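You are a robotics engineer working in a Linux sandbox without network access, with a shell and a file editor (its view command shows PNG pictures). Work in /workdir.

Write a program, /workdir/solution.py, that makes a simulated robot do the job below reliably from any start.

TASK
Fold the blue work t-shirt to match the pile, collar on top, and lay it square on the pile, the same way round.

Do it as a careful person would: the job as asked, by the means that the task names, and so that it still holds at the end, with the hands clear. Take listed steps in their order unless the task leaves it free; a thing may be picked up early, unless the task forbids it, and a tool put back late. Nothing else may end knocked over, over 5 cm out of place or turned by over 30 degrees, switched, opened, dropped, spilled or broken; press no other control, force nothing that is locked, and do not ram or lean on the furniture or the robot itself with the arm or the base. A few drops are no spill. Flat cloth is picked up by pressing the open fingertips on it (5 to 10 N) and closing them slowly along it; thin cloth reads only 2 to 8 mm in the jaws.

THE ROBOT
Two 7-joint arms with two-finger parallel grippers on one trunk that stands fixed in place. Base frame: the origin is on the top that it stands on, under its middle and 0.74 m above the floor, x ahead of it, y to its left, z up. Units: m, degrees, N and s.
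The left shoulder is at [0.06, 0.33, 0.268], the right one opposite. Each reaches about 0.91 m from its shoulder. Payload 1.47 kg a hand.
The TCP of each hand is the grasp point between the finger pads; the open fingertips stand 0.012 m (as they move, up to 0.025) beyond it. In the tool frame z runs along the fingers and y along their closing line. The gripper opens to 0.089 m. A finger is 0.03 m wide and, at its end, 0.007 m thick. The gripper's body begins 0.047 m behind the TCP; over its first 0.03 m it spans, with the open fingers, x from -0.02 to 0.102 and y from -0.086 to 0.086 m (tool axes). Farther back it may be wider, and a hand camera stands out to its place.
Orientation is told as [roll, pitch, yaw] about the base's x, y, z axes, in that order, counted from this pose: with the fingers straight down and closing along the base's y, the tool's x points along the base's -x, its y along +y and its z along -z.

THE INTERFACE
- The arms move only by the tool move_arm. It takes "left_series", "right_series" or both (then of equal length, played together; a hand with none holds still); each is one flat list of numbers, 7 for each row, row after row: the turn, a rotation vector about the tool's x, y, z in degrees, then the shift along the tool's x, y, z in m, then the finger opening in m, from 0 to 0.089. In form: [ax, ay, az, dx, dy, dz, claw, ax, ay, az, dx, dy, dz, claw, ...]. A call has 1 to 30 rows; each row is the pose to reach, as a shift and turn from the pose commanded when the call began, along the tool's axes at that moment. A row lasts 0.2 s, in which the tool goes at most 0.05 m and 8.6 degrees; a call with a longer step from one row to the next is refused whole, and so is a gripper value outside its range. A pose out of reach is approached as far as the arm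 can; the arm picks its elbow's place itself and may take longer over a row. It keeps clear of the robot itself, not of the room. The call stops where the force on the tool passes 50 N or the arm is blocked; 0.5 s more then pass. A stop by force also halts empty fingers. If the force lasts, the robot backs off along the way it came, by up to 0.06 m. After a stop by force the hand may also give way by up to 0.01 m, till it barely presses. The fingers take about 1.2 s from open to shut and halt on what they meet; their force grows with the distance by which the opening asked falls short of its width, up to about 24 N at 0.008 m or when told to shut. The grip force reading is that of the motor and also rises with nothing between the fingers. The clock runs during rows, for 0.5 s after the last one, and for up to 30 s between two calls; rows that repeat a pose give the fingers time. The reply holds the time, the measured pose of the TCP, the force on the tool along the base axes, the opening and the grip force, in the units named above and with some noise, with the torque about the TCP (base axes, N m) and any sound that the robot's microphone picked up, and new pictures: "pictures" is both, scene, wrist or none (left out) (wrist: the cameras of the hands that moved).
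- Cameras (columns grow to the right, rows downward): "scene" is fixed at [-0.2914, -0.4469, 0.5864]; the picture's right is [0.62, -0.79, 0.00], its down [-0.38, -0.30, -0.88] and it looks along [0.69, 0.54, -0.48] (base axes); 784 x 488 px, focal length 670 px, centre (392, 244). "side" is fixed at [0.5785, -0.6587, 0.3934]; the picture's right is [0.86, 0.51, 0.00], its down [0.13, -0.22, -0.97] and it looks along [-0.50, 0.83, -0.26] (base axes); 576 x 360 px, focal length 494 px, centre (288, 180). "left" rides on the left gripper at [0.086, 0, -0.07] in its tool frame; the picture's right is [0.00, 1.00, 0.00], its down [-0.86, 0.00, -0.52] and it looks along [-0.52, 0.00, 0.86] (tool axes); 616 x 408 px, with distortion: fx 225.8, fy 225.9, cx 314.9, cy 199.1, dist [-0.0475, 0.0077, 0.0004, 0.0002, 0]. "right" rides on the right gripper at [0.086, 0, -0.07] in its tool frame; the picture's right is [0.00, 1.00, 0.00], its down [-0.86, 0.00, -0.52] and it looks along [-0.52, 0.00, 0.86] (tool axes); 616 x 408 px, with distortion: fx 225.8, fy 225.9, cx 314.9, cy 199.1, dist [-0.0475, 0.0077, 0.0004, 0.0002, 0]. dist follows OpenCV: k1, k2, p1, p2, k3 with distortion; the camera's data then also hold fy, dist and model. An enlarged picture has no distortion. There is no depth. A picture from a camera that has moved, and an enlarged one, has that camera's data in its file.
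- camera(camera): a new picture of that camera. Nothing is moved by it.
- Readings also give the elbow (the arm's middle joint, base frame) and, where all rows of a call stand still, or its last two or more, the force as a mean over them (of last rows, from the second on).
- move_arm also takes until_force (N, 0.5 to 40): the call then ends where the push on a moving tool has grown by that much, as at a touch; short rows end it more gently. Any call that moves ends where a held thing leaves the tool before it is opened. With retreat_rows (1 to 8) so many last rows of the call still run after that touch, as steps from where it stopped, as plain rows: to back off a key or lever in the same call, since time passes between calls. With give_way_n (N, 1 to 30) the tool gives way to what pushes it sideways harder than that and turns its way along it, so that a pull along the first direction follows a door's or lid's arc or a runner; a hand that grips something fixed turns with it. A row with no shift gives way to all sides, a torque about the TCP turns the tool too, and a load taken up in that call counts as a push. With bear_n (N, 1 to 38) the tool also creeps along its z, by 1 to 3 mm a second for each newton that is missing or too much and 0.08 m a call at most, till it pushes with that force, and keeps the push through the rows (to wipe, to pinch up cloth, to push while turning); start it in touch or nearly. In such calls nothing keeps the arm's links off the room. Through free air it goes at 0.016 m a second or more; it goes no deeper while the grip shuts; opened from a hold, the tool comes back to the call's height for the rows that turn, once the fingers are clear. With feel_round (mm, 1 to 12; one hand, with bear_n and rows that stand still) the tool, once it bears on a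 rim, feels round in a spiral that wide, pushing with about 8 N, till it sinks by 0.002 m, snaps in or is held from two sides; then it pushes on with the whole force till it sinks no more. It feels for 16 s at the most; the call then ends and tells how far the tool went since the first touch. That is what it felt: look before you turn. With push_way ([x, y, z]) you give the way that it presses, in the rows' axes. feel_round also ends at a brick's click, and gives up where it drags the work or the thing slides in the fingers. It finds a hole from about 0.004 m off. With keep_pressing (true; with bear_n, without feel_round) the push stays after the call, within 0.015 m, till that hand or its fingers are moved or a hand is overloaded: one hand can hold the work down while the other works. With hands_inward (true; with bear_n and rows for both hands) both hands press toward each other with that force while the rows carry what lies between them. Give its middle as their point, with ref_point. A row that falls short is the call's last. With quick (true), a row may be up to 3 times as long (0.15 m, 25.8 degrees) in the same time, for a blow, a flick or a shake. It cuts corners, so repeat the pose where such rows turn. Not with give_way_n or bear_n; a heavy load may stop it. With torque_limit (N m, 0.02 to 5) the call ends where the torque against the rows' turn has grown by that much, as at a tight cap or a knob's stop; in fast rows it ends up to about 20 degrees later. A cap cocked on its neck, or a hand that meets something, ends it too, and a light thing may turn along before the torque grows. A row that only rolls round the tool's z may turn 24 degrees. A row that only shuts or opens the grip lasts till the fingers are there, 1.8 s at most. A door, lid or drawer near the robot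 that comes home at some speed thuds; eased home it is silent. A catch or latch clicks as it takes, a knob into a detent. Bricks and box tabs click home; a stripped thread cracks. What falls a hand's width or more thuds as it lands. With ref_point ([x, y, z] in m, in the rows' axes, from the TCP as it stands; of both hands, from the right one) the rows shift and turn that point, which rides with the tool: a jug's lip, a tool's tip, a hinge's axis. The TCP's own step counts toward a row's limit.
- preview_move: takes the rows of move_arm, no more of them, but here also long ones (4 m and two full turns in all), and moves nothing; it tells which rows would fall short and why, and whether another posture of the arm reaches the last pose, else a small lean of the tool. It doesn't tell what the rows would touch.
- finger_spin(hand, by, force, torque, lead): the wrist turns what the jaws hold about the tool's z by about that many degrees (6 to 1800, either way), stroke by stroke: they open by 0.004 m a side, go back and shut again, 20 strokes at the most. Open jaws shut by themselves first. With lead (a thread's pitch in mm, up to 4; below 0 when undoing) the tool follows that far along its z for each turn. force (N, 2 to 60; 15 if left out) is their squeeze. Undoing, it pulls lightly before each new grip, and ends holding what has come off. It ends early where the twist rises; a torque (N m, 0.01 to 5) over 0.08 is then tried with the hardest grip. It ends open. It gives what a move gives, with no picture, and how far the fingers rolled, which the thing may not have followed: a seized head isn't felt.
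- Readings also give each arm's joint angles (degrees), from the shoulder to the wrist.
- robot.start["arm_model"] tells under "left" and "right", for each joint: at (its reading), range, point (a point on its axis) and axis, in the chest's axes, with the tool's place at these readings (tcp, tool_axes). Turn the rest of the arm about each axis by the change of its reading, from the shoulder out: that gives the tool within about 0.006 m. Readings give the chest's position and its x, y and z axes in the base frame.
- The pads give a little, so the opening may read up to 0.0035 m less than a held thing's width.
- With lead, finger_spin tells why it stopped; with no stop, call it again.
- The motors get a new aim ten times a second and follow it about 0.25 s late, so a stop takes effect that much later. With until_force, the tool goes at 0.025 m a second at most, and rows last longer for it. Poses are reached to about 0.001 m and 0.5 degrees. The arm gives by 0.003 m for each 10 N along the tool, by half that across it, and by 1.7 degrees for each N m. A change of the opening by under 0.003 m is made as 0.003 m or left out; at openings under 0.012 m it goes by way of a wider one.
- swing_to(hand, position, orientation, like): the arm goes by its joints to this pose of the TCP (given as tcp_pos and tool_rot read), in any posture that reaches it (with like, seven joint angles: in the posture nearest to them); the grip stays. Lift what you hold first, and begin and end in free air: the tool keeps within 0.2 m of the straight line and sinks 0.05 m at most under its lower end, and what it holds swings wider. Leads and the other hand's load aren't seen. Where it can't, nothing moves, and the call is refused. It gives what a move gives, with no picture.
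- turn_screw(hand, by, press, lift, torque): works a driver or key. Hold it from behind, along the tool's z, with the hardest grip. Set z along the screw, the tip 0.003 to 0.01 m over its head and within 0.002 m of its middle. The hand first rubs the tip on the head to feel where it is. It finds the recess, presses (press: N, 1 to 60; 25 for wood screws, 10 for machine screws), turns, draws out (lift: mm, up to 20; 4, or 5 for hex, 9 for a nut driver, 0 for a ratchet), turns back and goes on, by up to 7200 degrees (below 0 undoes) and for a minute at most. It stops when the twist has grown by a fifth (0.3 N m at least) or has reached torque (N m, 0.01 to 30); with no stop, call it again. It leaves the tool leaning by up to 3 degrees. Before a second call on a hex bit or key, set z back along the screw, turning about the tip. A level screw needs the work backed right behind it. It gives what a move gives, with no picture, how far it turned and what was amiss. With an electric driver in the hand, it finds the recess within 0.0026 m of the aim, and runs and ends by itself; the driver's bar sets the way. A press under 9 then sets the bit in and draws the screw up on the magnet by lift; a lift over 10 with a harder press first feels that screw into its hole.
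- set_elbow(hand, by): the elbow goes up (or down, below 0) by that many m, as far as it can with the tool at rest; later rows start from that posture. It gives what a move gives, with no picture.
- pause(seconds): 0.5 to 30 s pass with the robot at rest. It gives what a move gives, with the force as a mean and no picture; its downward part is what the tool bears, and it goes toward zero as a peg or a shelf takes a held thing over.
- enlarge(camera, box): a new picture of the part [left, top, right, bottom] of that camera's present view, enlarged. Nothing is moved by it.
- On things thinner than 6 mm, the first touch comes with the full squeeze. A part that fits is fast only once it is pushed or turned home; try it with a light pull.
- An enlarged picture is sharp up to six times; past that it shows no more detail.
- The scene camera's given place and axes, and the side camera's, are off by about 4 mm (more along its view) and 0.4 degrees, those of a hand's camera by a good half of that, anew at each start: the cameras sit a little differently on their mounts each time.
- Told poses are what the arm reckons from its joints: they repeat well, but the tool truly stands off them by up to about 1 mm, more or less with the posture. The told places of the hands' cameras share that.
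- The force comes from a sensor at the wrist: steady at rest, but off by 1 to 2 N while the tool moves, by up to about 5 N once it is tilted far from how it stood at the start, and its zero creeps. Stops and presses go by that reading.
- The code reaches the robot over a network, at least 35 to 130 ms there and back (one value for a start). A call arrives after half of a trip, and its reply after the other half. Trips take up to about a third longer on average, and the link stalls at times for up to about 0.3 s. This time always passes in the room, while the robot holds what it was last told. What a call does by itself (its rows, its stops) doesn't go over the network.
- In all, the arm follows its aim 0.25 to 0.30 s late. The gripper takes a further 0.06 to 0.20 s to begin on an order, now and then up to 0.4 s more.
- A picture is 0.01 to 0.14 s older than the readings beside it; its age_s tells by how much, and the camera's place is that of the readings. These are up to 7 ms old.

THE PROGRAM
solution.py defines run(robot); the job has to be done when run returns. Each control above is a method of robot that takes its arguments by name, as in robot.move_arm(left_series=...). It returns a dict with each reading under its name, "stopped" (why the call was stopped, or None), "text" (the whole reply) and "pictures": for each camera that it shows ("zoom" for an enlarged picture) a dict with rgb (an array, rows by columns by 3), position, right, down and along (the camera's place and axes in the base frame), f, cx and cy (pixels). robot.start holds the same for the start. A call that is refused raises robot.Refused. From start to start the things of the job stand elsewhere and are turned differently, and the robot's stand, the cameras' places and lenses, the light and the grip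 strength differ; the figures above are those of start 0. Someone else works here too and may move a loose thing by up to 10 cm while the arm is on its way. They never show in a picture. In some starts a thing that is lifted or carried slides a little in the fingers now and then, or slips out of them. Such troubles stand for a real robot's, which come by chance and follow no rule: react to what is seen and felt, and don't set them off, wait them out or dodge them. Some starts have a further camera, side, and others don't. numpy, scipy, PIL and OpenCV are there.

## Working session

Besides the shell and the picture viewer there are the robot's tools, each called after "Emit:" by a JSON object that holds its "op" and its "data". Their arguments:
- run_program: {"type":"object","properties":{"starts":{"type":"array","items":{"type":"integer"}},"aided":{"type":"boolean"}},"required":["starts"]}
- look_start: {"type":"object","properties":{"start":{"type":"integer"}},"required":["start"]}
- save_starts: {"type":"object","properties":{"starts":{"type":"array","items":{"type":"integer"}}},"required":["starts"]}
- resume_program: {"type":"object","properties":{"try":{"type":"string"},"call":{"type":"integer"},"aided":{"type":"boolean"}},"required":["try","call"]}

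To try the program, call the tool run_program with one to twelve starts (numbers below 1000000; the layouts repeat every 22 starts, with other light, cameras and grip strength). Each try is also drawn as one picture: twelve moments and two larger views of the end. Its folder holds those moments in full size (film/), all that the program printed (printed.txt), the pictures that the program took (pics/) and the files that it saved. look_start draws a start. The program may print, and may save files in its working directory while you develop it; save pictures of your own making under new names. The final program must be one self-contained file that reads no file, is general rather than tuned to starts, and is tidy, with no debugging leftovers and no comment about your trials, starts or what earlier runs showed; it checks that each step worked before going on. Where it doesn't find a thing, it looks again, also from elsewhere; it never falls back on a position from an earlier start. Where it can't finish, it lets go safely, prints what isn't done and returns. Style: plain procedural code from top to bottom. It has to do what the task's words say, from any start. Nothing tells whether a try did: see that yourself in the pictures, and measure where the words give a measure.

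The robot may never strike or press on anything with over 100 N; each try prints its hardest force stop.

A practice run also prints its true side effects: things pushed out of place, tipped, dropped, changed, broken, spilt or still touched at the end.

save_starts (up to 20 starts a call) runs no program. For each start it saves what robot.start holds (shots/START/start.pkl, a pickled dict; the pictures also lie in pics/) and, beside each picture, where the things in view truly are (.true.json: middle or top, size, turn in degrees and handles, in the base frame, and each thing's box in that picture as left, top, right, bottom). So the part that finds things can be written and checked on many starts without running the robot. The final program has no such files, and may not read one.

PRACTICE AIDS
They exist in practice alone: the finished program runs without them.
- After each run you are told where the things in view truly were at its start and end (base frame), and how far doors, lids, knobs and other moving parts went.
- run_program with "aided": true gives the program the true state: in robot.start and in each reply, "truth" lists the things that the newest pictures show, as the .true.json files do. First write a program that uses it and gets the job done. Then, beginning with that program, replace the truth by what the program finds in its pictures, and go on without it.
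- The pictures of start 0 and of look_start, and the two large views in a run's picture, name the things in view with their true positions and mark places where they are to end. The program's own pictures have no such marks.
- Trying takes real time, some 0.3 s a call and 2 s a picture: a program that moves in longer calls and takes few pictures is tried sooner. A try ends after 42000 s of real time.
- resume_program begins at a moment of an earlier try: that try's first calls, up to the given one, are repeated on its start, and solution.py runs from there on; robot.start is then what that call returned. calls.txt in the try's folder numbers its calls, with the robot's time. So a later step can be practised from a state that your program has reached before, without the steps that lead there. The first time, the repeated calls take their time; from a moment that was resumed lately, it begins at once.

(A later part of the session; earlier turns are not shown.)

```bash
cd /workdir && wc -l src/* && cat tools/build.sh
```

```text
   88 src/a_head.py
  206 src/b_plan.py
  138 src/c_move.py
  166 src/d_see.py
  202 src/e_route.py
  247 src/f_steps.py
 1047 total
cd /workdir; cat src/*.py > /tmp/main.py
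if [ "$1" = final ]; then cp /tmp/main.py solution.py; else cat /tmp/main.py dev/log.py $@ > solution.py; fi
python3 -m pyflakes solution.py 2>/dev/null; python3 -c "import solution" && wc -l /tmp/main.py; rm -rf __pycache__
```

```bash
cd /workdir && cat src/a_head.py src/b_plan.py src/c_move.py
```

```text
"""Fold the t-shirt like those on the pile and lay it on top of them.

The shirt is handled four times, each time with both hands:
1. It is hung from its sleeves and laid down so that the hem lies open.
2. It is hung from the hem and laid down front up, with the shoulders flat.
3. It is hung from one side fold and laid down over the other: a strip as wide as the pile.
4. The strip is hung from its middle, which halves it, and is laid on the pile, collar first.

Places are in the base frame, in m and degrees. Pairs are in the order left hand, right hand.
"""
import itertools
import re

import cv2
import numpy as np
from scipy import ndimage, sparse
from scipy.linalg import block_diag
from scipy.spatial.transform import Rotation, Slerp

HANDS = ("left", "right")
WIDE_OPEN = 0.089
FINGERTIP = 0.0246

SHIRT_LENGTH = 0.685
SHIRT_WIDTH = 0.48
FOLDED = np.array([0.35, 0.275])
LETTERING_BEHIND = 0.072
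PILE_HEIGHT = 0.06
TABLE = np.array([1.2, 0.7])

# Maps of the workplace, as seen from above, have a value for each of these places.
CELL = 0.002
GRID = np.stack(np.meshgrid(np.arange(-0.5, 1.1, CELL), np.arange(-1.0, 1.0, CELL), indexing="ij"), -1)

# What the program knows: the robot, its last reply, its arms, the table and the pile.
KNOWN = {}
RANDOM = np.random.default_rng(0)


class Setback(Exception):
    """A step did not work."""


# ---------------------------------------------------------------- plane geometry

def heading(angle):
    return np.stack([np.cos(np.radians(angle)), np.sin(np.radians(angle))], -1)


def bearing(vector):
    return np.degrees(np.arctan2(vector[..., 1], vector[..., 0]))


def wrapped(angle):
    return (angle + 180) % 360 - 180


def from_frame(frame, points):
    """Table places of points given as (ahead, leftward) in a frame (x, y, angle)."""
    frame, points = np.asarray(frame, float), np.asarray(points, float)
    return (frame[..., :2] + points[..., :1] * heading(frame[..., 2])
            + points[..., 1:2] * heading(frame[..., 2] + 90))


def to_frame(frame, points):
    return (np.asarray(points)[..., :2] - frame[:2]) @ heading(frame[2] + np.array([0, 90])).T


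def moved(frame, point, turn=0.0):
    return np.array([*from_frame(frame, point), frame[2] + turn])


def mirrored(points):
    return np.array([(ahead, sign * aside) for ahead, aside in points for sign in (1, -1)])


def outside(frame, size, points):
    """How far points lie outside a rectangle about a frame; below zero inside it."""
    over = np.abs(to_frame(frame, points)) - size / 2
    return np.linalg.norm(np.maximum(over, 0), axis=-1) + np.minimum(over.max(-1), 0)


def looked_up(values, points):
    """The values of a map at some points."""
    cells = (points[..., :2] - GRID[0, 0]) / CELL
    return ndimage.map_coordinates(values, np.moveaxis(cells, -1, 0), order=1, mode="nearest")


# ---------------------------------------------------------------- planning for the arms

# The robot as balls. Those of the left arm: the joint they ride on, their place from it
# with all joints at zero, and their radius. The right arm is its mirror image.
ARM_BALLS = np.array([
    [0, .005, .012, 0, .057], [1, 0, -.07, 0, .064], [1, .005, -.07, .1, .064], [1, 0, 0, .11, .053],
    [1, 0, 0, .19, .05], [2, .047, -.028, 0, .055], [3, 0, .072, -.005, .056], [3, -.071, .062, .076, .057],
    [3, -.08, 0, .08, .055], [3, -.075, 0, .15, .051], [4, 0, .01, -.13, .042], [4, 0, .053, -.07, .036],
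    [4, 0, .048, 0, .047], [5, 0, -.013, 0, .047], [5, -.076, 0, -.005, .045], [5, -.076, 0, .06, .045],
    [6, 0, 0, .035, .05], [6, 0, .035, .087, .03], [6, 0, -.035, .087, .03], [6, -.05, 0, .03, .015],
    [6, -.088, 0, .075, .022], [6, .045, 0, .045, .027], [6, 0, 0, .14, .02]])
RIDES_ON, RADII = ARM_BALLS[:, 0].astype(int), ARM_BALLS[:, 4]
STAND_BALLS = np.array([[.06, y, z, .062] for y in (.33, -.33) for z in (.03, .1, .17)]
                       + [[0, 0, .04, .055], [.05, 0, .1, .04], [-.05, 0, .1, .055]]
                       + [[.018 - .24 * z, 0, z, .027] for z in np.arange(.16, .85, .05)]
                       + [[-.18, y, .85, .05] for y in (.045, -.045)])
MARGIN = 0.018

# How firmly an aim holds a hand to its place, to level fingertips, to its twist, to its lean
# and to its distance from the other hand.
EXACT = (300, 60, 60, 60, 0)
PASSING = (300, 0, 0, 30, 0)
PINCHING = (500, 60, 30, 3, 0)
PLUCKING = (300, 60, 1.5, 3, 0)
LAYING = (200, 3, 6, 1, 500)
CARRYING = (50, 1, 3.5, 0.7, 500)
LEAVING = (30, 1, 2, 0.7, 0)


def aim(tip, facing, firmness, lean=0.0):
    """A hand's aim: its fingertips' place, the bearing of its camera side and its lean that way."""
    return np.array([*tip, facing, lean, *firmness], float)


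def aimed_axes(aims):
    turns = np.stack([aims[..., 3], -aims[..., 4]], -1).reshape(-1, 2)
    axes = Rotation.from_euler("ZY", turns, degrees=True).as_matrix() * [1, -1, -1]
    return axes.reshape(aims.shape[:-1] + (3, 3))


def arm_chain(side, angles):
    """Joint places, the links' turns, fingertip and tool axes of one arm for rows of joint angles."""
    model = KNOWN["arms"][side]
    turn, shift = np.tile(np.eye(3), (len(angles), 1, 1)), KNOWN["chest"]
    places, turns = [], []
    for axis, point, change in zip(model["axis"], model["point"], (angles - model["at"]).T):
        places.append(turn @ point + shift)
        turn = turn @ Rotation.from_rotvec(np.outer(change, axis), degrees=True).as_matrix()
        turns.append(turn)
        shift = places[-1] - turn @ point
    tool = turn @ model["tool_axes"].T
    return np.stack(places, 1), np.stack(turns, 1), turn @ model["tcp"] + shift + FINGERTIP * tool[:, :, 2], tool


def held_point(tip, tool):
    """Held cloth hangs from a place a little behind the tips of leaning fingers, toward their upper edge."""
    return tip + np.concatenate([-0.014 * tool[..., :2, 2], 0.005 * tool[..., 2:, 0] ** 2], -1)


def overlap(balls, radii, others, other_radii):
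    """How deep each ball lies in the others."""
    squares = ((balls ** 2).sum(-1)[..., None] + (others ** 2).sum(-1)[..., None, :]
               - 2 * balls @ np.swapaxes(others, -1, -2))
    depths = np.maximum(radii[:, None] + other_radii - np.sqrt(np.abs(squares)), 0)
    return np.sqrt(np.einsum("...i,...i", depths, depths))


def faults(postures, aims, caution):
    """All that is amiss with each posture of both arms: missed aims, joint limits and lack of room.

    The caution tells how many times the usual margin is kept.
    """
    wanted, margin = aimed_axes(aims), caution * MARGIN
    terms, both, tips = [], [], []
    for side in (0, 1):
        angles, firmness = postures[:, side], aims[:, side, 5:]
        places, turns, tip, tool = arm_chain(side, angles)
        tip, askew = held_point(tip, tool), tool - wanted[:, side]
        terms += [firmness[:, :1] * (tip - aims[:, side, :3]), firmness[:, 1:2] * askew[:, 2:, 1],
                  firmness[:, 2:3] * askew[:, :2, 1], firmness[:, 3:4] * askew[:, :, 2]]
        low, high = KNOWN["arms"][side]["range"].T + min(caution, 1) * np.array([[8, 8, 8, 38, 8, 8, 8], [-8] * 7])
        terms += [0.5 * (angles - np.clip(angles, low, high)), 0.004 * min(caution, 1) * angles[:, [2, 4]]]
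        balls = places[:, RIDES_ON] + np.einsum("nbij,bj->nbi", turns[:, RIDES_ON], KNOWN["arms"][side]["balls"])
        off_pile = np.hypot(np.maximum(outside(KNOWN["pile"], FOLDED + 0.03, balls), 0),
                            np.maximum(balls[..., 2] - PILE_HEIGHT, 0))
        terms += [100 * np.maximum(RADII + 0.8 * margin - np.minimum(balls[..., 2], off_pile), 0),
                  170 * np.maximum(RADII[4:] + margin - looked_up(KNOWN["space"], balls[:, 4:]), 0),
                  130 * overlap(balls[:, 4:], RADII[4:] + 1.4 * margin, STAND_BALLS[:, :3], STAND_BALLS[:, 3]),
                  150 * overlap(balls[:, 11:], RADII[11:] + min(margin, MARGIN), balls[:, :5], RADII[:5])]
        both.append(balls)
        tips.append(tip)
    stretch = np.linalg.norm(tips[0] - tips[1], axis=1) - np.linalg.norm(aims[:, 0, :3] - aims[:, 1, :3], axis=1)
    padded = RADII + margin * np.where(RIDES_ON < 6, 0.8, 0.5)
    return np.concatenate(terms + [(aims[:, :, 9].min(1) * stretch)[:, None], 130 * overlap(both[0], padded, both[1], padded)], 1)


def effects(side, angles):
    """How each joint of an arm shifts the fingertip and turns the tool, for rows of joint angles."""
    places, turns, tip, _ = arm_chain(side, angles)
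    axes = np.einsum("nkij,kj->nki", turns, KNOWN["arms"][side]["axis"])
    return np.concatenate([np.cross(axes, tip[:, None] - places), axes], 2)


def step_weights(postures, stiffness):
    """The cost of the steps between postures, as a quadratic form.

    Rows move an arm by the least change of its joints, so a step that swings the elbow about a
    resting tool cannot be had and weighs heavily.
    """
    count = len(postures) - 1
    blocks = np.zeros((count, 2, 7, count, 2, 7))
    for side in (0, 1):
        for step, idle in enumerate(np.linalg.svd(effects(side, halved(postures)[1::2, side]))[0][:, :, 6]):
            blocks[step, side, :, step, side] = stiffness[0] * np.eye(7) + stiffness[1] * np.outer(idle, idle)
    steps = np.kron(np.diff(np.eye(count + 1), axis=0), np.eye(14))
    return steps.T @ blocks.reshape(14 * count, -1) @ steps


def halved(run):
    """A run of aims or postures with a further one in the middle of each step."""
    return np.insert(run, range(1, len(run)), (run[1:] + run[:-1]) / 2, 0)


def solve(aims, postures, rounds=25, movable=True, stiffness=(4e-4, 0.06), caution=1):
    """Improve a run of postures toward a run of aims by damped least squares; gives cost and postures.

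    Halfway between two postures only the room counts.
    """
    def cost_of(run):
        return (faults(halved(run), aims, caution) ** 2).sum() + run.ravel() @ weights @ run.ravel()

    count, damping = len(aims), 0.03
    aims = np.insert(aims, range(1, count), 0, 0)
    halving = sparse.kron(halved(np.eye(count)), sparse.eye(14), "csr")
    free = np.repeat(np.broadcast_to(movable, (count, 2)), 7)
    nudges = 0.01 * np.eye(15)[:, 1:].reshape(15, 2, 7)
    for _ in range(rounds):
        weights = step_weights(postures, stiffness)
        nudged = (halved(postures)[:, None] + nudges).reshape(-1, 2, 7)
        terms = faults(nudged, np.repeat(aims, 15, 0), caution).reshape(len(aims), 15, -1)
        slopes = (terms[:, 1:] - terms[:, :1]) / 0.01
        gradient = halving.T @ (slopes @ terms[:, 0, :, None]).ravel() + weights @ postures.ravel()
        curvature = halving.T @ block_diag(*(slopes @ slopes.transpose(0, 2, 1))) @ halving + weights
        curvature = curvature[np.ix_(free, free)]
        cost = cost_of(postures)
        while damping < 1e3:
            better = postures.copy()
            better.ravel()[free] -= np.linalg.solve(curvature + damping * np.eye(free.sum()), gradient[free])
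            if cost_of(better) < cost:
                postures, damping = better, damping / 3
                break
            damping *= 5
        else:
            break
    return cost_of(postures), postures


def first_guess(aims):
    """Postures near the aims, with each elbow straight above its arm."""
    bends = np.array(list(itertools.product(range(-100, 100, 8), range(36, 174, 8), range(-10, 170, 8))))
    samples = np.zeros((len(bends), 7))
    samples[:, [1, 3, 5]] = bends
    postures = np.zeros((len(aims), 2, 7))
    for side in (0, 1):
        places, _, tip, tool = arm_chain(side, samples)
        way = aims[:, side, :2] - places[0, 0, :2]
        misses = np.hypot(tip[:, 0] - places[0, 0, 0] - np.linalg.norm(way, axis=1)[:, None], tip[:, 2] - aims[:, side, 2:3])
        misses += np.maximum(0.15 - np.hypot(places[:, 4, 0] - places[0, 0, 0], np.maximum(places[:, 4, 2] - 0.3, 0)), 0)
        postures[:, side] = samples[np.argmin(12 * misses + np.abs(tool[:, 0, 2] - 0.15) + tool[:, 2, 2], 1)]
        sense = KNOWN["arms"][side]["axis"][0, 2]
        postures[:, side, 0] = sense * bearing(way)
        postures[:, side, 6] = np.clip(sense * np.unwrap(wrapped(bearing(way) - aims[:, side, 3]), period=360), -165, 165)
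    return postures


def tracked(aims, posture):
    """Postures for a run of aims, each found from the one before, and the first from a posture near it."""
    run = [solve(aims[[0, 0]], np.array([posture] * 2), 6)[1][0]]
    for step in zip(aims, aims[1:]):
        run.append(solve(np.array(step), np.array([run[-1]] * 2), 4, [[False], [True]])[1][1])
    return np.array(run)


def as_followed(run):
    """The postures, four to a step, that the arms take when rows lead the hands through the poses of a run."""
    marks = np.arange(len(run))
    rows = halved(halved(marks * 1.0))
    taken = np.repeat(run[:1], len(rows), 0)
    for side in (0, 1):
        _, _, tips, tools = arm_chain(side, run[:, side])
        tips, tools = halved(halved(tips)), Slerp(marks, Rotation.from_matrix(tools))(rows).as_matrix()
        angles = run[:1, side]
        for row in range(1, len(rows)):
            _, _, tip, tool = arm_chain(side, angles)
            step = np.r_[tips[row] - tip[0], Rotation.from_matrix(tools[row] @ tool[0].T).as_rotvec()]
            effect = effects(side, angles)[0]
            angles = angles + np.degrees(effect @ np.linalg.solve(effect.T @ effect + 1e-4 * np.eye(6), step))
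            taken[row, side] = angles
    return taken


def crowding(postures, caution):
    """The worst lack of room in any of some postures."""
    return (faults(postures, np.zeros((len(postures), 2, 10)), caution) ** 2).sum(1).max()


# ---------------------------------------------------------------- moving

def call(control, **arguments):
    """Use a control of the robot and keep its readings."""
    reply = getattr(KNOWN["robot"], control)(**arguments)
    if "left_tcp_pos" in reply:
        KNOWN["reply"] = reply
    return reply


def readings(name):
    return np.array([KNOWN["reply"][f"{hand}_{name}"] for hand in HANDS], float)


def pose_now(side):
    """The TCP and the tool's axes as last read."""
    return (readings("tcp_pos")[side],
            Rotation.from_euler("xyz", readings("tool_rot")[side], degrees=True).as_matrix() * [-1, 1, -1])


def tips_now():
    return np.array([place + FINGERTIP * axes[:, 2] for place, axes in map(pose_now, (0, 1))])


def tips_of(postures):
    return np.stack([arm_chain(side, postures[:, side])[2] for side in (0, 1)], 1)


def rows_through(postures, pace, turn):
    """The series that lead the hands through the poses of a run of postures, in rows of that size at most."""
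    shifts, turns = [], []
    for side in (0, 1):
        place, axes = pose_now(side)
        _, _, tips, tools = arm_chain(side, postures[:, side])
        shifts.append(np.r_[[np.zeros(3)], (tips - FINGERTIP * tools[:, :, 2] - place) @ axes])
        turns.append(Rotation.from_matrix(np.r_[[np.eye(3)], axes.T @ tools]))
    sizes = [np.linalg.norm(np.diff(shift, axis=0), axis=1) / pace for shift in shifts]
    sizes += [np.degrees((each[:-1].inv() * each[1:]).magnitude()) / turn for each in turns]
    marks = np.r_[0, np.cumsum(np.max(sizes, 0) // 1 + 1)]
    rows = np.arange(1, marks[-1] + 1)
    return {f"{hand}_series": np.column_stack(
        [Slerp(marks, each)(rows).as_rotvec(degrees=True), *[np.interp(rows, marks, axis) for axis in shift.T],
         np.full(len(rows), KNOWN["jaws"])]).ravel().tolist() for hand, shift, each in zip(HANDS, shifts, turns)}


def follow(postures, pace=0.04):
    """Move the hands through a run of postures, in as few calls as will do."""
    while len(postures):
        for count in range(len(postures), 0, -1):
            series = rows_through(postures[:count], pace, 8.2)
            if all(len(rows) <= 30 * 7 for rows in series.values()):
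                break
        stopped = call("move_arm", **series)["stopped"]
        if stopped and "held thing" in stopped and KNOWN["plan"] is None:
            continue
        if stopped:
            raise Setback(f"a move was stopped: {stopped}")
        if np.linalg.norm(tips_of(postures)[count - 1] - tips_now(), axis=1).max() > 0.025:
            raise Setback("a move fell short")
        postures = postures[count:]


def shortfall(postures):
    """By how much the robot says it would miss the poses of a run of postures."""
    text = call("preview_move", **rows_through(postures, np.inf, np.inf))["text"]
    return max(map(float, re.findall(r"short by (\d+\.?\d*) m", text)), default=0.0)


def set_jaws(openings, **options):
    """Run the jaws through some openings while the hands stand still."""
    rows = [number for opening in openings for number in (0, 0, 0, 0, 0, 0, float(opening))]
    KNOWN["jaws"] = float(openings[-1])
    call("move_arm", left_series=rows, right_series=rows, **options)


def swing(posture):
    """Swing the arms, one after the other, to a posture in free air."""
    for side in (1, 0):
        if np.abs(readings("joint angles") - posture)[side].max() < 4:
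            continue
        _, _, tip, tool = arm_chain(side, posture[None, side])
        turn = Rotation.from_matrix(tool[0] * [-1, 1, -1]).as_euler("xyz", degrees=True)
        stopped = call("swing_to", hand=HANDS[side], position=(tip[0] - FINGERTIP * tool[0, :, 2]).tolist(),
                       orientation=turn.tolist(), like=posture[side].tolist())["stopped"]
        if stopped:
            raise Setback(f"a swing was stopped: {stopped}")


def rest_aims(lean=5.0, outward=0.0):
    """Aims high over the table, from where the hands' cameras overlook it."""
    return np.array([aim((0.365 + 0.003 * lean, 0.24 * sign, 0.525), outward * sign, EXACT, lean) for sign in (1, -1)])


def posture_for(aims):
    aims = np.array([aims, aims])
    return solve(aims, first_guess(aims))[1][0]


def way_up(posture, steps=8):
    """A run of postures by which rows lead from a posture to the resting places, however the hands face there."""
    aims = np.zeros((steps + 1, 2, 10))
    aims[-1] = [aim(each[:3], 0, PASSING) for each in rest_aims()]
    straight = np.linspace(posture, posture_for(rest_aims()), steps + 1)
    straight[..., 6] = posture[:, 6]
    return solve(aims, straight, 30, np.arange(steps + 1)[:, None] > 0, (2e-3, 1.0), 2)[1]


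def withdraw():
    """Take both hands, open, to their resting places, unless they are there."""
    KNOWN["jaws"] = WIDE_OPEN
    if np.linalg.norm(readings("tcp_pos") - rest_aims()[:, :3], axis=1).max() > 0.1:
        follow(way_up(readings("joint angles"))[1:])


def set_out(posture):
    """Go to a posture by way of the resting places, where elbows and wrists are swung to suit it."""
    withdraw()
    run = way_up(posture)[::-1]
    swing(run[0])
    follow(run[1:])


def hand_pictures(sides=(0, 1)):
    return [call("camera", camera=HANDS[side])["pictures"][HANDS[side]] for side in sides]


def pinch(opening):
    """Press the open fingertips on the cloth and shut them slowly along it."""
    closing = np.linspace(opening, 0, int(opening / 0.014) + 2)
    set_jaws([opening, opening, *closing], bear_n=8.0)


def check_grip(least):
    for hand, width in zip(HANDS, readings("gripper_width")):
        if width < least:
            raise Setback(f"the {hand} hand does not hold the cloth")
```

```bash
cd /workdir && cat src/d_see.py src/e_route.py
```

```text
# ---------------------------------------------------------------- seeing

BLUE = 0.15


def seen_at(picture, values, places, height):
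    """Values over a hand's picture, read at places of that height; NaN out of view and behind the open jaws."""
    rays = np.concatenate([places, np.full(places.shape[:-1] + (1,), height)], -1) - picture["position"]
    depth = np.maximum(rays @ picture["along"], 1e-3)
    x, y = np.clip(rays @ picture["right"] / depth, -2.5, 2.5), np.clip(rays @ picture["down"] / depth, -1.5, 1.5)
    hidden = (y > 0.74) | ((y > 0.16) & (np.abs(x) > 0.3) & (np.abs(x) < 0.55 + 1.4 * y))
    k1, k2, p1, p2, k3 = picture.get("dist", [0] * 5)
    square = x * x + y * y
    scale = 1 + square * (k1 + square * (k2 + square * k3))
    column = picture["cx"] + picture["f"] * (x * scale + 2 * p1 * x * y + p2 * (square + 2 * x * x))
    row = picture["cy"] + picture.get("fy", picture["f"]) * (y * scale + p1 * (square + 2 * y * y) + 2 * p2 * x * y)
    read = ndimage.map_coordinates(values, [row - 0.5, column - 0.5], order=1, cval=np.nan)
    return np.where(hidden, np.nan, read)


def blueness(picture, places, height):
    red, _, blue = np.moveaxis(picture["rgb"].astype(float), 2, 0)
    return seen_at(picture, (blue - red) / (blue + red + 20), places, height)


def blend(pictures, layers, places):
    """One map from a map per picture, each counting most straight under its camera; zero where none sees."""
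    weights = np.array([np.isfinite(layer) / (0.05 + ((places - picture["position"][:2]) ** 2).sum(-1)) ** 3
                        for picture, layer in zip(pictures, layers)])
    return (weights * np.nan_to_num(layers)).sum(0) / np.maximum(weights.sum(0), 1e-9)


def blue_map(pictures, places, height):
    return blend(pictures, [blueness(picture, places, height) for picture in pictures], places)


def depth_in(area):
    """How far each cell lies inside an area; below zero outside it."""
    return (ndimage.distance_transform_edt(area) - ndimage.distance_transform_edt(~area)) * CELL


def best_rectangle(scores, size):
    """The frame of the rectangle of that size that gathers the most of a map over the grid, and its mean."""
    def best_at(angle):
        frame = np.array([0.3, 0.0, angle])
        cells = np.float32((from_frame(frame, patch) - GRID[0, 0]) / CELL)
        means = cv2.blur(cv2.remap(smooth, cells[..., 1], cells[..., 0], cv2.INTER_LINEAR), window,
                         borderType=cv2.BORDER_CONSTANT)
        return means.max(), *from_frame(frame, patch[means >= means.max() - 1e-4].mean(0)), angle

    step = 0.005
    smooth = cv2.GaussianBlur(np.float32(scores), (0, 0), 1.5)
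    patch = np.stack(np.meshgrid(*[np.arange(-1.1, 1.1, step)] * 2, indexing="ij"), -1)
    window = tuple(int(side / step) // 2 * 2 + 1 for side in size[::-1])
    rough = max(best_at(angle) for angle in range(0, 180, 2))[3]
    mean, *frame = max(best_at(angle) for angle in rough + np.arange(-2, 2.1, 0.5))
    return np.array(frame), mean


def find_table(pictures):
    """The table is the rectangle across whose edges the warm colour of the wood falls off most."""
    slopes = []
    for picture in pictures:
        tint = blueness(picture, GRID, 0.0)
        slope = np.gradient(ndimage.gaussian_filter(np.where(tint > BLUE, np.nan, tint), 2), CELL)
        slopes.append(slope / np.hypot(np.hypot(*slope), 3.0))
    outflow = sum(np.gradient(blend(pictures, [slope[axis] for slope in slopes], GRID), CELL, axis=axis)
                  for axis in (0, 1))
    frame, mean = best_rectangle(outflow, TABLE)
    return frame, mean * TABLE.prod() / (2 * TABLE.sum())


def find_space(pictures):
    """How far each cell lies inside the space for the arms: the table, the robot's place and where grainy floor shows."""
    table = outside(KNOWN["table"], TABLE, GRID)
    clear = table < 0.02
    for picture in pictures:
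        light = np.log(picture["rgb"].sum(-1) + 30.0)
        grain = ndimage.median_filter(np.abs(ndimage.gaussian_laplace(light, 1.2))[::2, ::2], 7)
        grain = seen_at(picture, cv2.resize(grain, light.shape[::-1]), GRID, 0.0)
        clear |= grain > 1.25 * np.nanmedian(grain[table < 0])
    clear = ndimage.gaussian_filter(clear * 1.0, 0.015 / CELL) > 0.5
    own = np.all(np.abs(GRID) < (0.22, 0.48), -1)
    free = (table < 0) | own | (depth_in(clear) > 0.075)
    return ndimage.gaussian_filter(depth_in(free), 3)


def find_pile(pictures):
    """The pile is the blue rectangle; its frame points to the collar, away from the lettering."""
    tint = blue_map(pictures, GRID, PILE_HEIGHT - 0.01)
    frame, filled = best_rectangle(ndimage.binary_fill_holes(tint > BLUE), FOLDED)
    inner = outside(frame, FOLDED, GRID) < -0.045
    printed = inner & (tint < 0.7 * np.median(tint[inner]))
    if printed.sum() < 50:
        return frame, 0.0
    if to_frame(frame, GRID[printed])[:, 0].mean() > 0:
        frame[2] = wrapped(frame[2] + 180)
    return frame, filled


def find_shirt(pictures, height):
    """The cells that the shirt covers: the largest blue patch on the table beside the pile, if there is one."""
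    tint = blue_map(pictures, GRID, height)
    tint[(outside(KNOWN["table"], TABLE, GRID) > 0.04) | (outside(KNOWN["pile"], FOLDED, GRID) < 0.025)] = 0
    patches, count = ndimage.label(ndimage.binary_opening(tint > BLUE, iterations=2))
    areas = np.bincount(patches.ravel())[1:] * CELL ** 2
    if not count or areas.max() < 0.02:
        return None
    return ndimage.binary_fill_holes(patches == 1 + areas.argmax())


def farthest(cloth, angle):
    """The point of the shirt that lies farthest toward a bearing."""
    points = GRID[cloth]
    reach = points @ heading(angle)
    return points[reach > reach.max() - CELL].mean(0)


def far_ends(cloth, bearings):
    """Places just inside the two ends of the shirt, along that one of some bearings in which it is longest."""
    points = GRID[cloth]
    angle = max(bearings, key=lambda angle: np.ptp(points @ heading(angle)))
    ends = [farthest(cloth, angle), farthest(cloth, angle + 180)]
    return np.array([points[np.linalg.norm(points - end, axis=1) < 0.048].mean(0) for end in ends])


def hem_corners(cloth, angle):
    """The corners of a hem that lies toward a bearing: the one to the left of that way, then the other."""
    return np.array([farthest(cloth, angle + 32), farthest(cloth, angle - 32)])


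def find_neck(cloth, angle):
    """The frame between the tips of a collar that lies toward a bearing, and how far the outline there is off its shape."""
    shape = mirrored([(-0.017, 0.02), (-0.011, 0.05), (-0.001, 0.074), (-0.013, 0.095), (-0.023, 0.12), (-0.036, 0.15)])
    middle = GRID[cloth].mean(0)
    tries = np.mgrid[-0.04:0.02:0.002, -0.1:0.1:0.002, -24:25:2].reshape(3, -1).T
    tries[:, 0] += (farthest(cloth, angle) - middle) @ heading(angle)
    frames = np.c_[from_frame((*middle, angle), tries), angle + tries[:, 2]]
    misfits = np.abs(looked_up(depth_in(cloth), from_frame(frames[:, None], shape))).mean(1)
    return frames[misfits.argmin()], misfits.min()


def edge_along(cloth, start, angle):
    """Where the shirt ends, going from a place on it toward a bearing."""
    ray = start + np.arange(0, 0.5, 0.001)[:, None] * heading(angle)
    return ray[np.argmax(looked_up(cloth * 1.0, ray) < 0.5)]


def find_print(pictures, area, height):
    """The frame of the chest print within an area: the middle of its lettering, pointing to the yellow emblem."""
    tint = blue_map(pictures, GRID[area], height)
    places, pale = GRID[area][tint < 0.72 * np.median(tint)], tint[tint < 0.72 * np.median(tint)]
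    if len(places) < 200 or pale.min() > -0.05:
        return None
    emblem = np.median(places[pale < pale.min() / 2], 0)
    letters = places[np.linalg.norm(places - emblem, axis=1) > 0.045]
    counts = [(np.sum(np.abs((letters - emblem) @ heading(angle) + 0.058) < 0.014), angle) for angle in range(360)]
    letters = letters[np.abs((letters - emblem) @ heading(max(counts)[1]) + 0.058) < 0.02]
    if len(letters) < 100:
        return None
    across = np.linalg.svd(letters - letters.mean(0), full_matrices=False)[2][1]
    frame = np.array([*letters.mean(0), bearing(across * np.sign(across @ (emblem - letters.mean(0))))])
    frame[:2] = from_frame(frame, (0, np.percentile(to_frame(frame, letters)[:, 1], [2, 98]).mean()))
    return frame


# ---------------------------------------------------------------- routes for two hands with the shirt

HOVER = 0.13
PIN_NEAR, PIN_FAR = 0.05, 0.06

# The side folds run this far from the shirt's middle. The strip is narrower than the pile, as it spreads on the way there.
FOLD_ASIDE = 0.125
# A side fold is held this far from the shoulder's edge and from the hem, with about this span between the hands.
SHOULDER_INSET, HEM_INSET, SPAN = 0.024, 0.055, 0.57


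def free_room(places, overhang):
    """How far places lie from the pile, the robot's feet and a line that far beyond the table's edges."""
    room = np.minimum(overhang - outside(KNOWN["table"], TABLE, places), outside(KNOWN["pile"], FOLDED - 0.03, places) - 0.01)
    for x, y, _, radius in STAND_BALLS[STAND_BALLS[:, 2] < 0.15]:
        room = np.minimum(room, np.linalg.norm(places - (x, y), axis=-1) - radius + 0.01)
    return room


def places_for(outline, stations, ahead, count, overhang=0.0):
    """Good frames, pointing roughly to the bearing ahead, for laying cloth down; each with a cost.

    The outline of the cloth is given for the frame's left half, the stations of the hands as pairs.
    """
    spots, step, half = GRID[::3, ::3], 3 * CELL, 80
    room = np.float32(free_room(spots, overhang))
    inside = room > 0
    found = []
    for off in range(-60, 61, 5):
        corners = np.int32(np.round(from_frame((0, 0, ahead + off), mirrored(outline)) / step + half))
        shape = cv2.fillConvexPoly(np.zeros((2 * half + 1,) * 2, np.uint8), cv2.convexHull(corners), 1).T
        gaps = cv2.erode(room, shape)[inside]
        frames = np.c_[spots[inside], np.full(len(gaps), ahead + off)]
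        hands = left_first(from_frame(frames[:, None, None], np.reshape(stations, (-1, 2, 2))))
        reach, to_other = (np.linalg.norm(hands - KNOWN["shoulders"][::order], axis=-1) for order in (1, -1))
        strain = ((0.21 / np.minimum(reach, to_other)) ** 4 + (reach / 0.62) ** 8
                  + (np.maximum(0.05 - outside(KNOWN["pile"], FOLDED, hands), 0) / 0.02) ** 2
                  + (np.maximum(0.09 - looked_up(KNOWN["space"], hands), 0) / 0.03) ** 2)
        costs = (np.maximum(0.04 - gaps, 0) / 0.017) ** 3 + strain.sum((1, 2)) + (off / 35) ** 2
        found.append((costs.min(), off, frames[costs.argmin()]))
    chosen = []
    for cost, _, frame in sorted(found):
        if all(abs(frame[2] - other[2]) >= 20 and cost < least + 8 for least, other in chosen):
            chosen.append((cost, frame))
    return chosen[:count]


def hands_at(frame, ahead, spread):
    """Places for the two hands, side by side across a frame."""
    return left_first(from_frame(frame, mirrored([(ahead, spread / 2)])))


def left_first(points):
    return np.take_along_axis(points, np.argsort(-points[..., 1:], -2), -2)


def stop(points, height, grips, firmness):
    """Aims for both hands. A grip is a facing, counted from the line from the right hand to the left, and a lean."""
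    line = bearing(points[0] - points[1])
    return np.array([aim((*point, height + 0.017 * np.sin(np.radians(abs(lean)))), line + turn, firmness, lean)
                     for point, (turn, lean) in zip(points, grips)])


def upright_grips(*facings):
    return itertools.product([(facing, 0) for facing in facings], repeat=2)


def part_way(first, last, share):
    """Two hands' places on the way between two pairs of places; they turn so that the arms don't cross."""
    lines = np.array([first[0] - first[1], last[0] - last[1]])
    shares = np.array([1 - share, share])
    line = heading(90 + shares @ wrapped(bearing(lines) - 90)) * (shares @ np.linalg.norm(lines, axis=1))
    return shares @ [first.mean(0), last.mean(0)] + np.outer([0.5, -0.5], line)


def route(price, points, grips, pinching, lift, frame, slack, lay, hem, berths=(0.22, 0.22)):
    """The aims for the legs of one handling: down to two points, up through (share of the way, height)
    to a slack spread, apart, along a frame through (ahead, height, widest spread), and away.

    The hem then lies toward the given bearing. On the way up each shoulder is given a berth by its
    own hand and by the other.
    """
    laid = [(hands_at(frame, ahead, spread), height) for ahead, height, spread in [(*lay[0][:2], slack), *lay]]
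    lifted = [(part_way(points, laid[0][0], share), height) for share, height in lift]
    for (pair, height), side in itertools.product(lifted, (0, 1)):
        ways = np.linspace(pair[side], pair[1 - side], 9) - KNOWN["shoulders"][side]
        lacks = np.linspace(*berths, 9) / np.linalg.norm(ways, axis=1) - 1
        pair += ways[lacks.argmax()] * max(lacks.max(), 0) * min(height / 0.3, 1)
    legs = {"hover": [stop(points, HOVER, grips, LEAVING)],
            "down": [stop(points, height, grips, pinching) for height in (0.06, 0.008)],
            "lift": [stop(*each, grips, CARRYING) for each in lifted] + [stop(*laid[0], grips, LAYING)],
            "apart": [stop(*laid[1], grips, LAYING)],
            "lay": [stop(*each, grips, LAYING) for each in laid[2:]],
            "away": [stop(laid[-1][0], laid[-1][1] + 0.1, grips, LEAVING)]}
    return {"price": price, "hem": wrapped(hem), "aims": legs}


def solved(route, guess, rounds):
    """A route made into a plan, with a cost and with postures for each leg, improved from a guess at them."""
    cost, run = solve(np.concatenate(list(route["aims"].values())), guess, rounds)
    legs = np.split(run, np.cumsum([len(aims) for aims in route["aims"].values()]))
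    taken = as_followed(run)
    clash, drift = crowding(taken, 0), np.abs(taken[::4] - run).max()
    cost += route["price"] + crowding(taken, 1) / 3 + 5 * clash + max(drift - 5, 0) / 2
    return dict(route, **dict(zip(route["aims"], legs)), run=run, cost=cost, clash=clash)


def ranked(routes, tries, keep=4):
    """The best plans for some routes, each of which has a price; the best first.

    Each further try takes one of the better plans and begins it with one arm held differently.
    """
    def distinct(plans):
        kept = []
        for plan in sorted(plans, key=lambda plan: plan["cost"]):
            if all(np.abs(plan["run"] - other["run"]).max() > 30 for other in kept):
                kept.append(plan)
        return kept

    plans = distinct(solved(each, first_guess(np.concatenate(list(each["aims"].values()))), 8) for each in routes)
    for _ in range(tries):
        plan = plans[(RANDOM.geometric(0.25) - 1) % len(plans)]
        aims, side = np.concatenate(list(plan["aims"].values())), RANDOM.integers(2)
        posture = plan["run"][0].copy()
        posture[side] = first_guess(aims[:1])[0, side] + RANDOM.normal(0, [25, 10, 40, 5, 30, 15, 30])
        plans = distinct(plans + [solved(plan, tracked(aims, posture), 8)])
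    return distinct(solved(plan, plan["run"], 40) for plan in plans[:keep])


def sleeve_routes(ends, ahead):
    """Routes for laying the hem open, with the collar roughly toward the bearing ahead."""
    lift = [(0.12, 0.13), (0.35, 0.27), (0.6, 0.40), (0.85, 0.50)]
    lay = [(-0.035, 0.56, 0.65), (0.09, 0.43, 0.63), (0.195, 0.32, 0.61), (0.225, 0.21, 0.56), (0.23, 0.08, 0.48)]
    outline = [(-0.055, 0.24), (0.18, 0.29), (0.24, 0.25), (0.32, 0.1)]
    stations = mirrored([(-0.04, 0.3), (0, 0.215), (0.18, 0.3), (0.23, 0.25)])
    slack = min(np.linalg.norm(ends[0] - ends[1]), 0.55)
    return [route(price, ends, grips, PLUCKING, lift, frame, slack, lay, frame[2] + 180)
            for price, frame in places_for(outline, stations, ahead, 2)
            for grips in upright_grips(0, -90, 180)]


def hem_routes(corners, ahead):
    """Routes for laying the shirt flat, with a pleat to shorten it and the hem roughly toward the bearing ahead."""
    lift = [(0.05, 0.14), (0.2, 0.30), (0.45, 0.46), (0.72, 0.61)]
    lay = [(-0.01, 0.695, 0.44)] + [(ahead, height, 0.423) for ahead, height in [
        (0.1, 0.555), (0.21, 0.42), (0.265, 0.365), (0.125, 0.22), (0.245, 0.125), (0.325, 0.048), (0.348, 0.014)]]
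    outline = [(-0.01, 0.07), (0.075, 0.2), (0.14, 0.27), (0.23, 0.29), (0.4, 0.24)]
    stations = mirrored([(0.02, 0.215), (0.13, 0.215), (0.35, 0.215)])
    slack = min(np.linalg.norm(corners[0] - corners[1]), 0.39)
    return [route(price, left_first(corners), grips, PLUCKING, lift, frame, slack, lay, frame[2])
            for price, frame in places_for(outline, stations, ahead, 3, 0.01)
            for grips in upright_grips(ahead + 135, ahead + 45)]


def strip_routes(fold_lines):
    """Routes for the side folds from the ends (shoulder, hem) of the left and the right fold line."""
    lift = [(0.05, 0.13), (0.25, 0.27), (0.5, 0.38), (0.75, 0.46)]
    lay = [(ahead, height, SPAN + 0.02) for ahead, height in [(0.095, 0.5), (-0.028, 0.364), (-0.114, 0.304), (-0.135, 0.245),
                                                              (-0.012, 0.137), (0.044, 0.076), (0.102, 0.018)]]
    outline = [(-SPAN / 2 - 0.035, 0.13), (SPAN / 2 + 0.015, 0.13), (SPAN / 2 + 0.045, 0.07)]
    stations = [((SPAN / 2, aside), (-SPAN / 2, aside)) for aside in (-FOLD_ASIDE, 0, FOLD_ASIDE)] + [mirrored([(-0.03, 0.13)])]
    routes = []
    for price, strip in places_for(outline, stations, 90, 2, 0.03) + places_for(outline, stations, -90, 2, 0.03):
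        price += onward_cost(moved(strip, (-0.04, 0)))
        routes += [route(price, line if strip[2] > 0 else line[::-1], grips, PINCHING, lift, moved(strip, (0, 0), turn),
                         SPAN - 0.04, lay, strip[2] + 180)
                   for turn, line in zip((90, -90), fold_lines) for grips in upright_grips(0, 180)]
    return routes


def pile_routes(crease):
    """Routes onto the pile from the frame in the middle of the strip's crease.

    The hand that comes from afar pinches with the lean that it needs over the pile, so that it
    does not twist the cloth.
    """
    pile, far = KNOWN["pile"], 1 - pile_side()
    shoulder = to_frame(pile, KNOWN["shoulders"][far])
    beyond = abs(shoulder[1]) - np.sqrt(max(0.89 ** 2 - (abs(shoulder[0]) + 0.16) ** 2, 0))
    asides = np.sign(shoulder[1]) * np.where(np.arange(2) == far, np.clip(beyond, PIN_FAR, 0.092), -PIN_NEAR)
    frame, spread = moved(pile, (0, asides.mean()), 180), np.ptp(asides)
    first = -np.clip(shoulder[0] + np.sqrt(max(0.895 ** 2 - (shoulder[1] - asides[far]) ** 2, 0)), 0.15, 0.18)
    lift = [(0, 0.2), (0.08, 0.37), (0.28, 0.425), (0.48, 0.425), (0.67, 0.425), (0.84, 0.425)]
    lay = [(ahead, PILE_HEIGHT + height, spread + 0.01) for ahead, height in
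           [(first, 0.355), (first + 0.025, 0.315), (-0.11, 0.27), (-0.03, 0.21), (0.04, 0.15),
            (0.08, 0.1), (0.11, 0.06), (0.133, 0.04), (0.152, 0.025)]]
    lean = np.interp(beyond, (-0.1, 0.03), (25, 45))
    choices = [[(180 * (1 - far), lean)] if side == far else [(0, 0), (180, 0)] for side in (0, 1)]
    points = from_frame(crease, np.c_[[0, 0], asides])
    return [route(0, points, grips, PINCHING, lift, frame, spread - 0.01, lay, pile[2] + 180, (0.26, 0.16))
            for grips in itertools.product(*choices)]


def pile_side():
    """The arm that stands nearer to the pile."""
    return np.linalg.norm(KNOWN["shoulders"] - KNOWN["pile"][:2], axis=1).argmin()


def onward_cost(crease):
    """How hard it would be to bring a strip with that crease over the pile."""
    routes = [dict(each, aims={leg: each["aims"][leg] for leg in ("hover", "down", "lift")}) for each in pile_routes(crease)]
    return ranked(routes, 12, 2)[0]["cost"]
```

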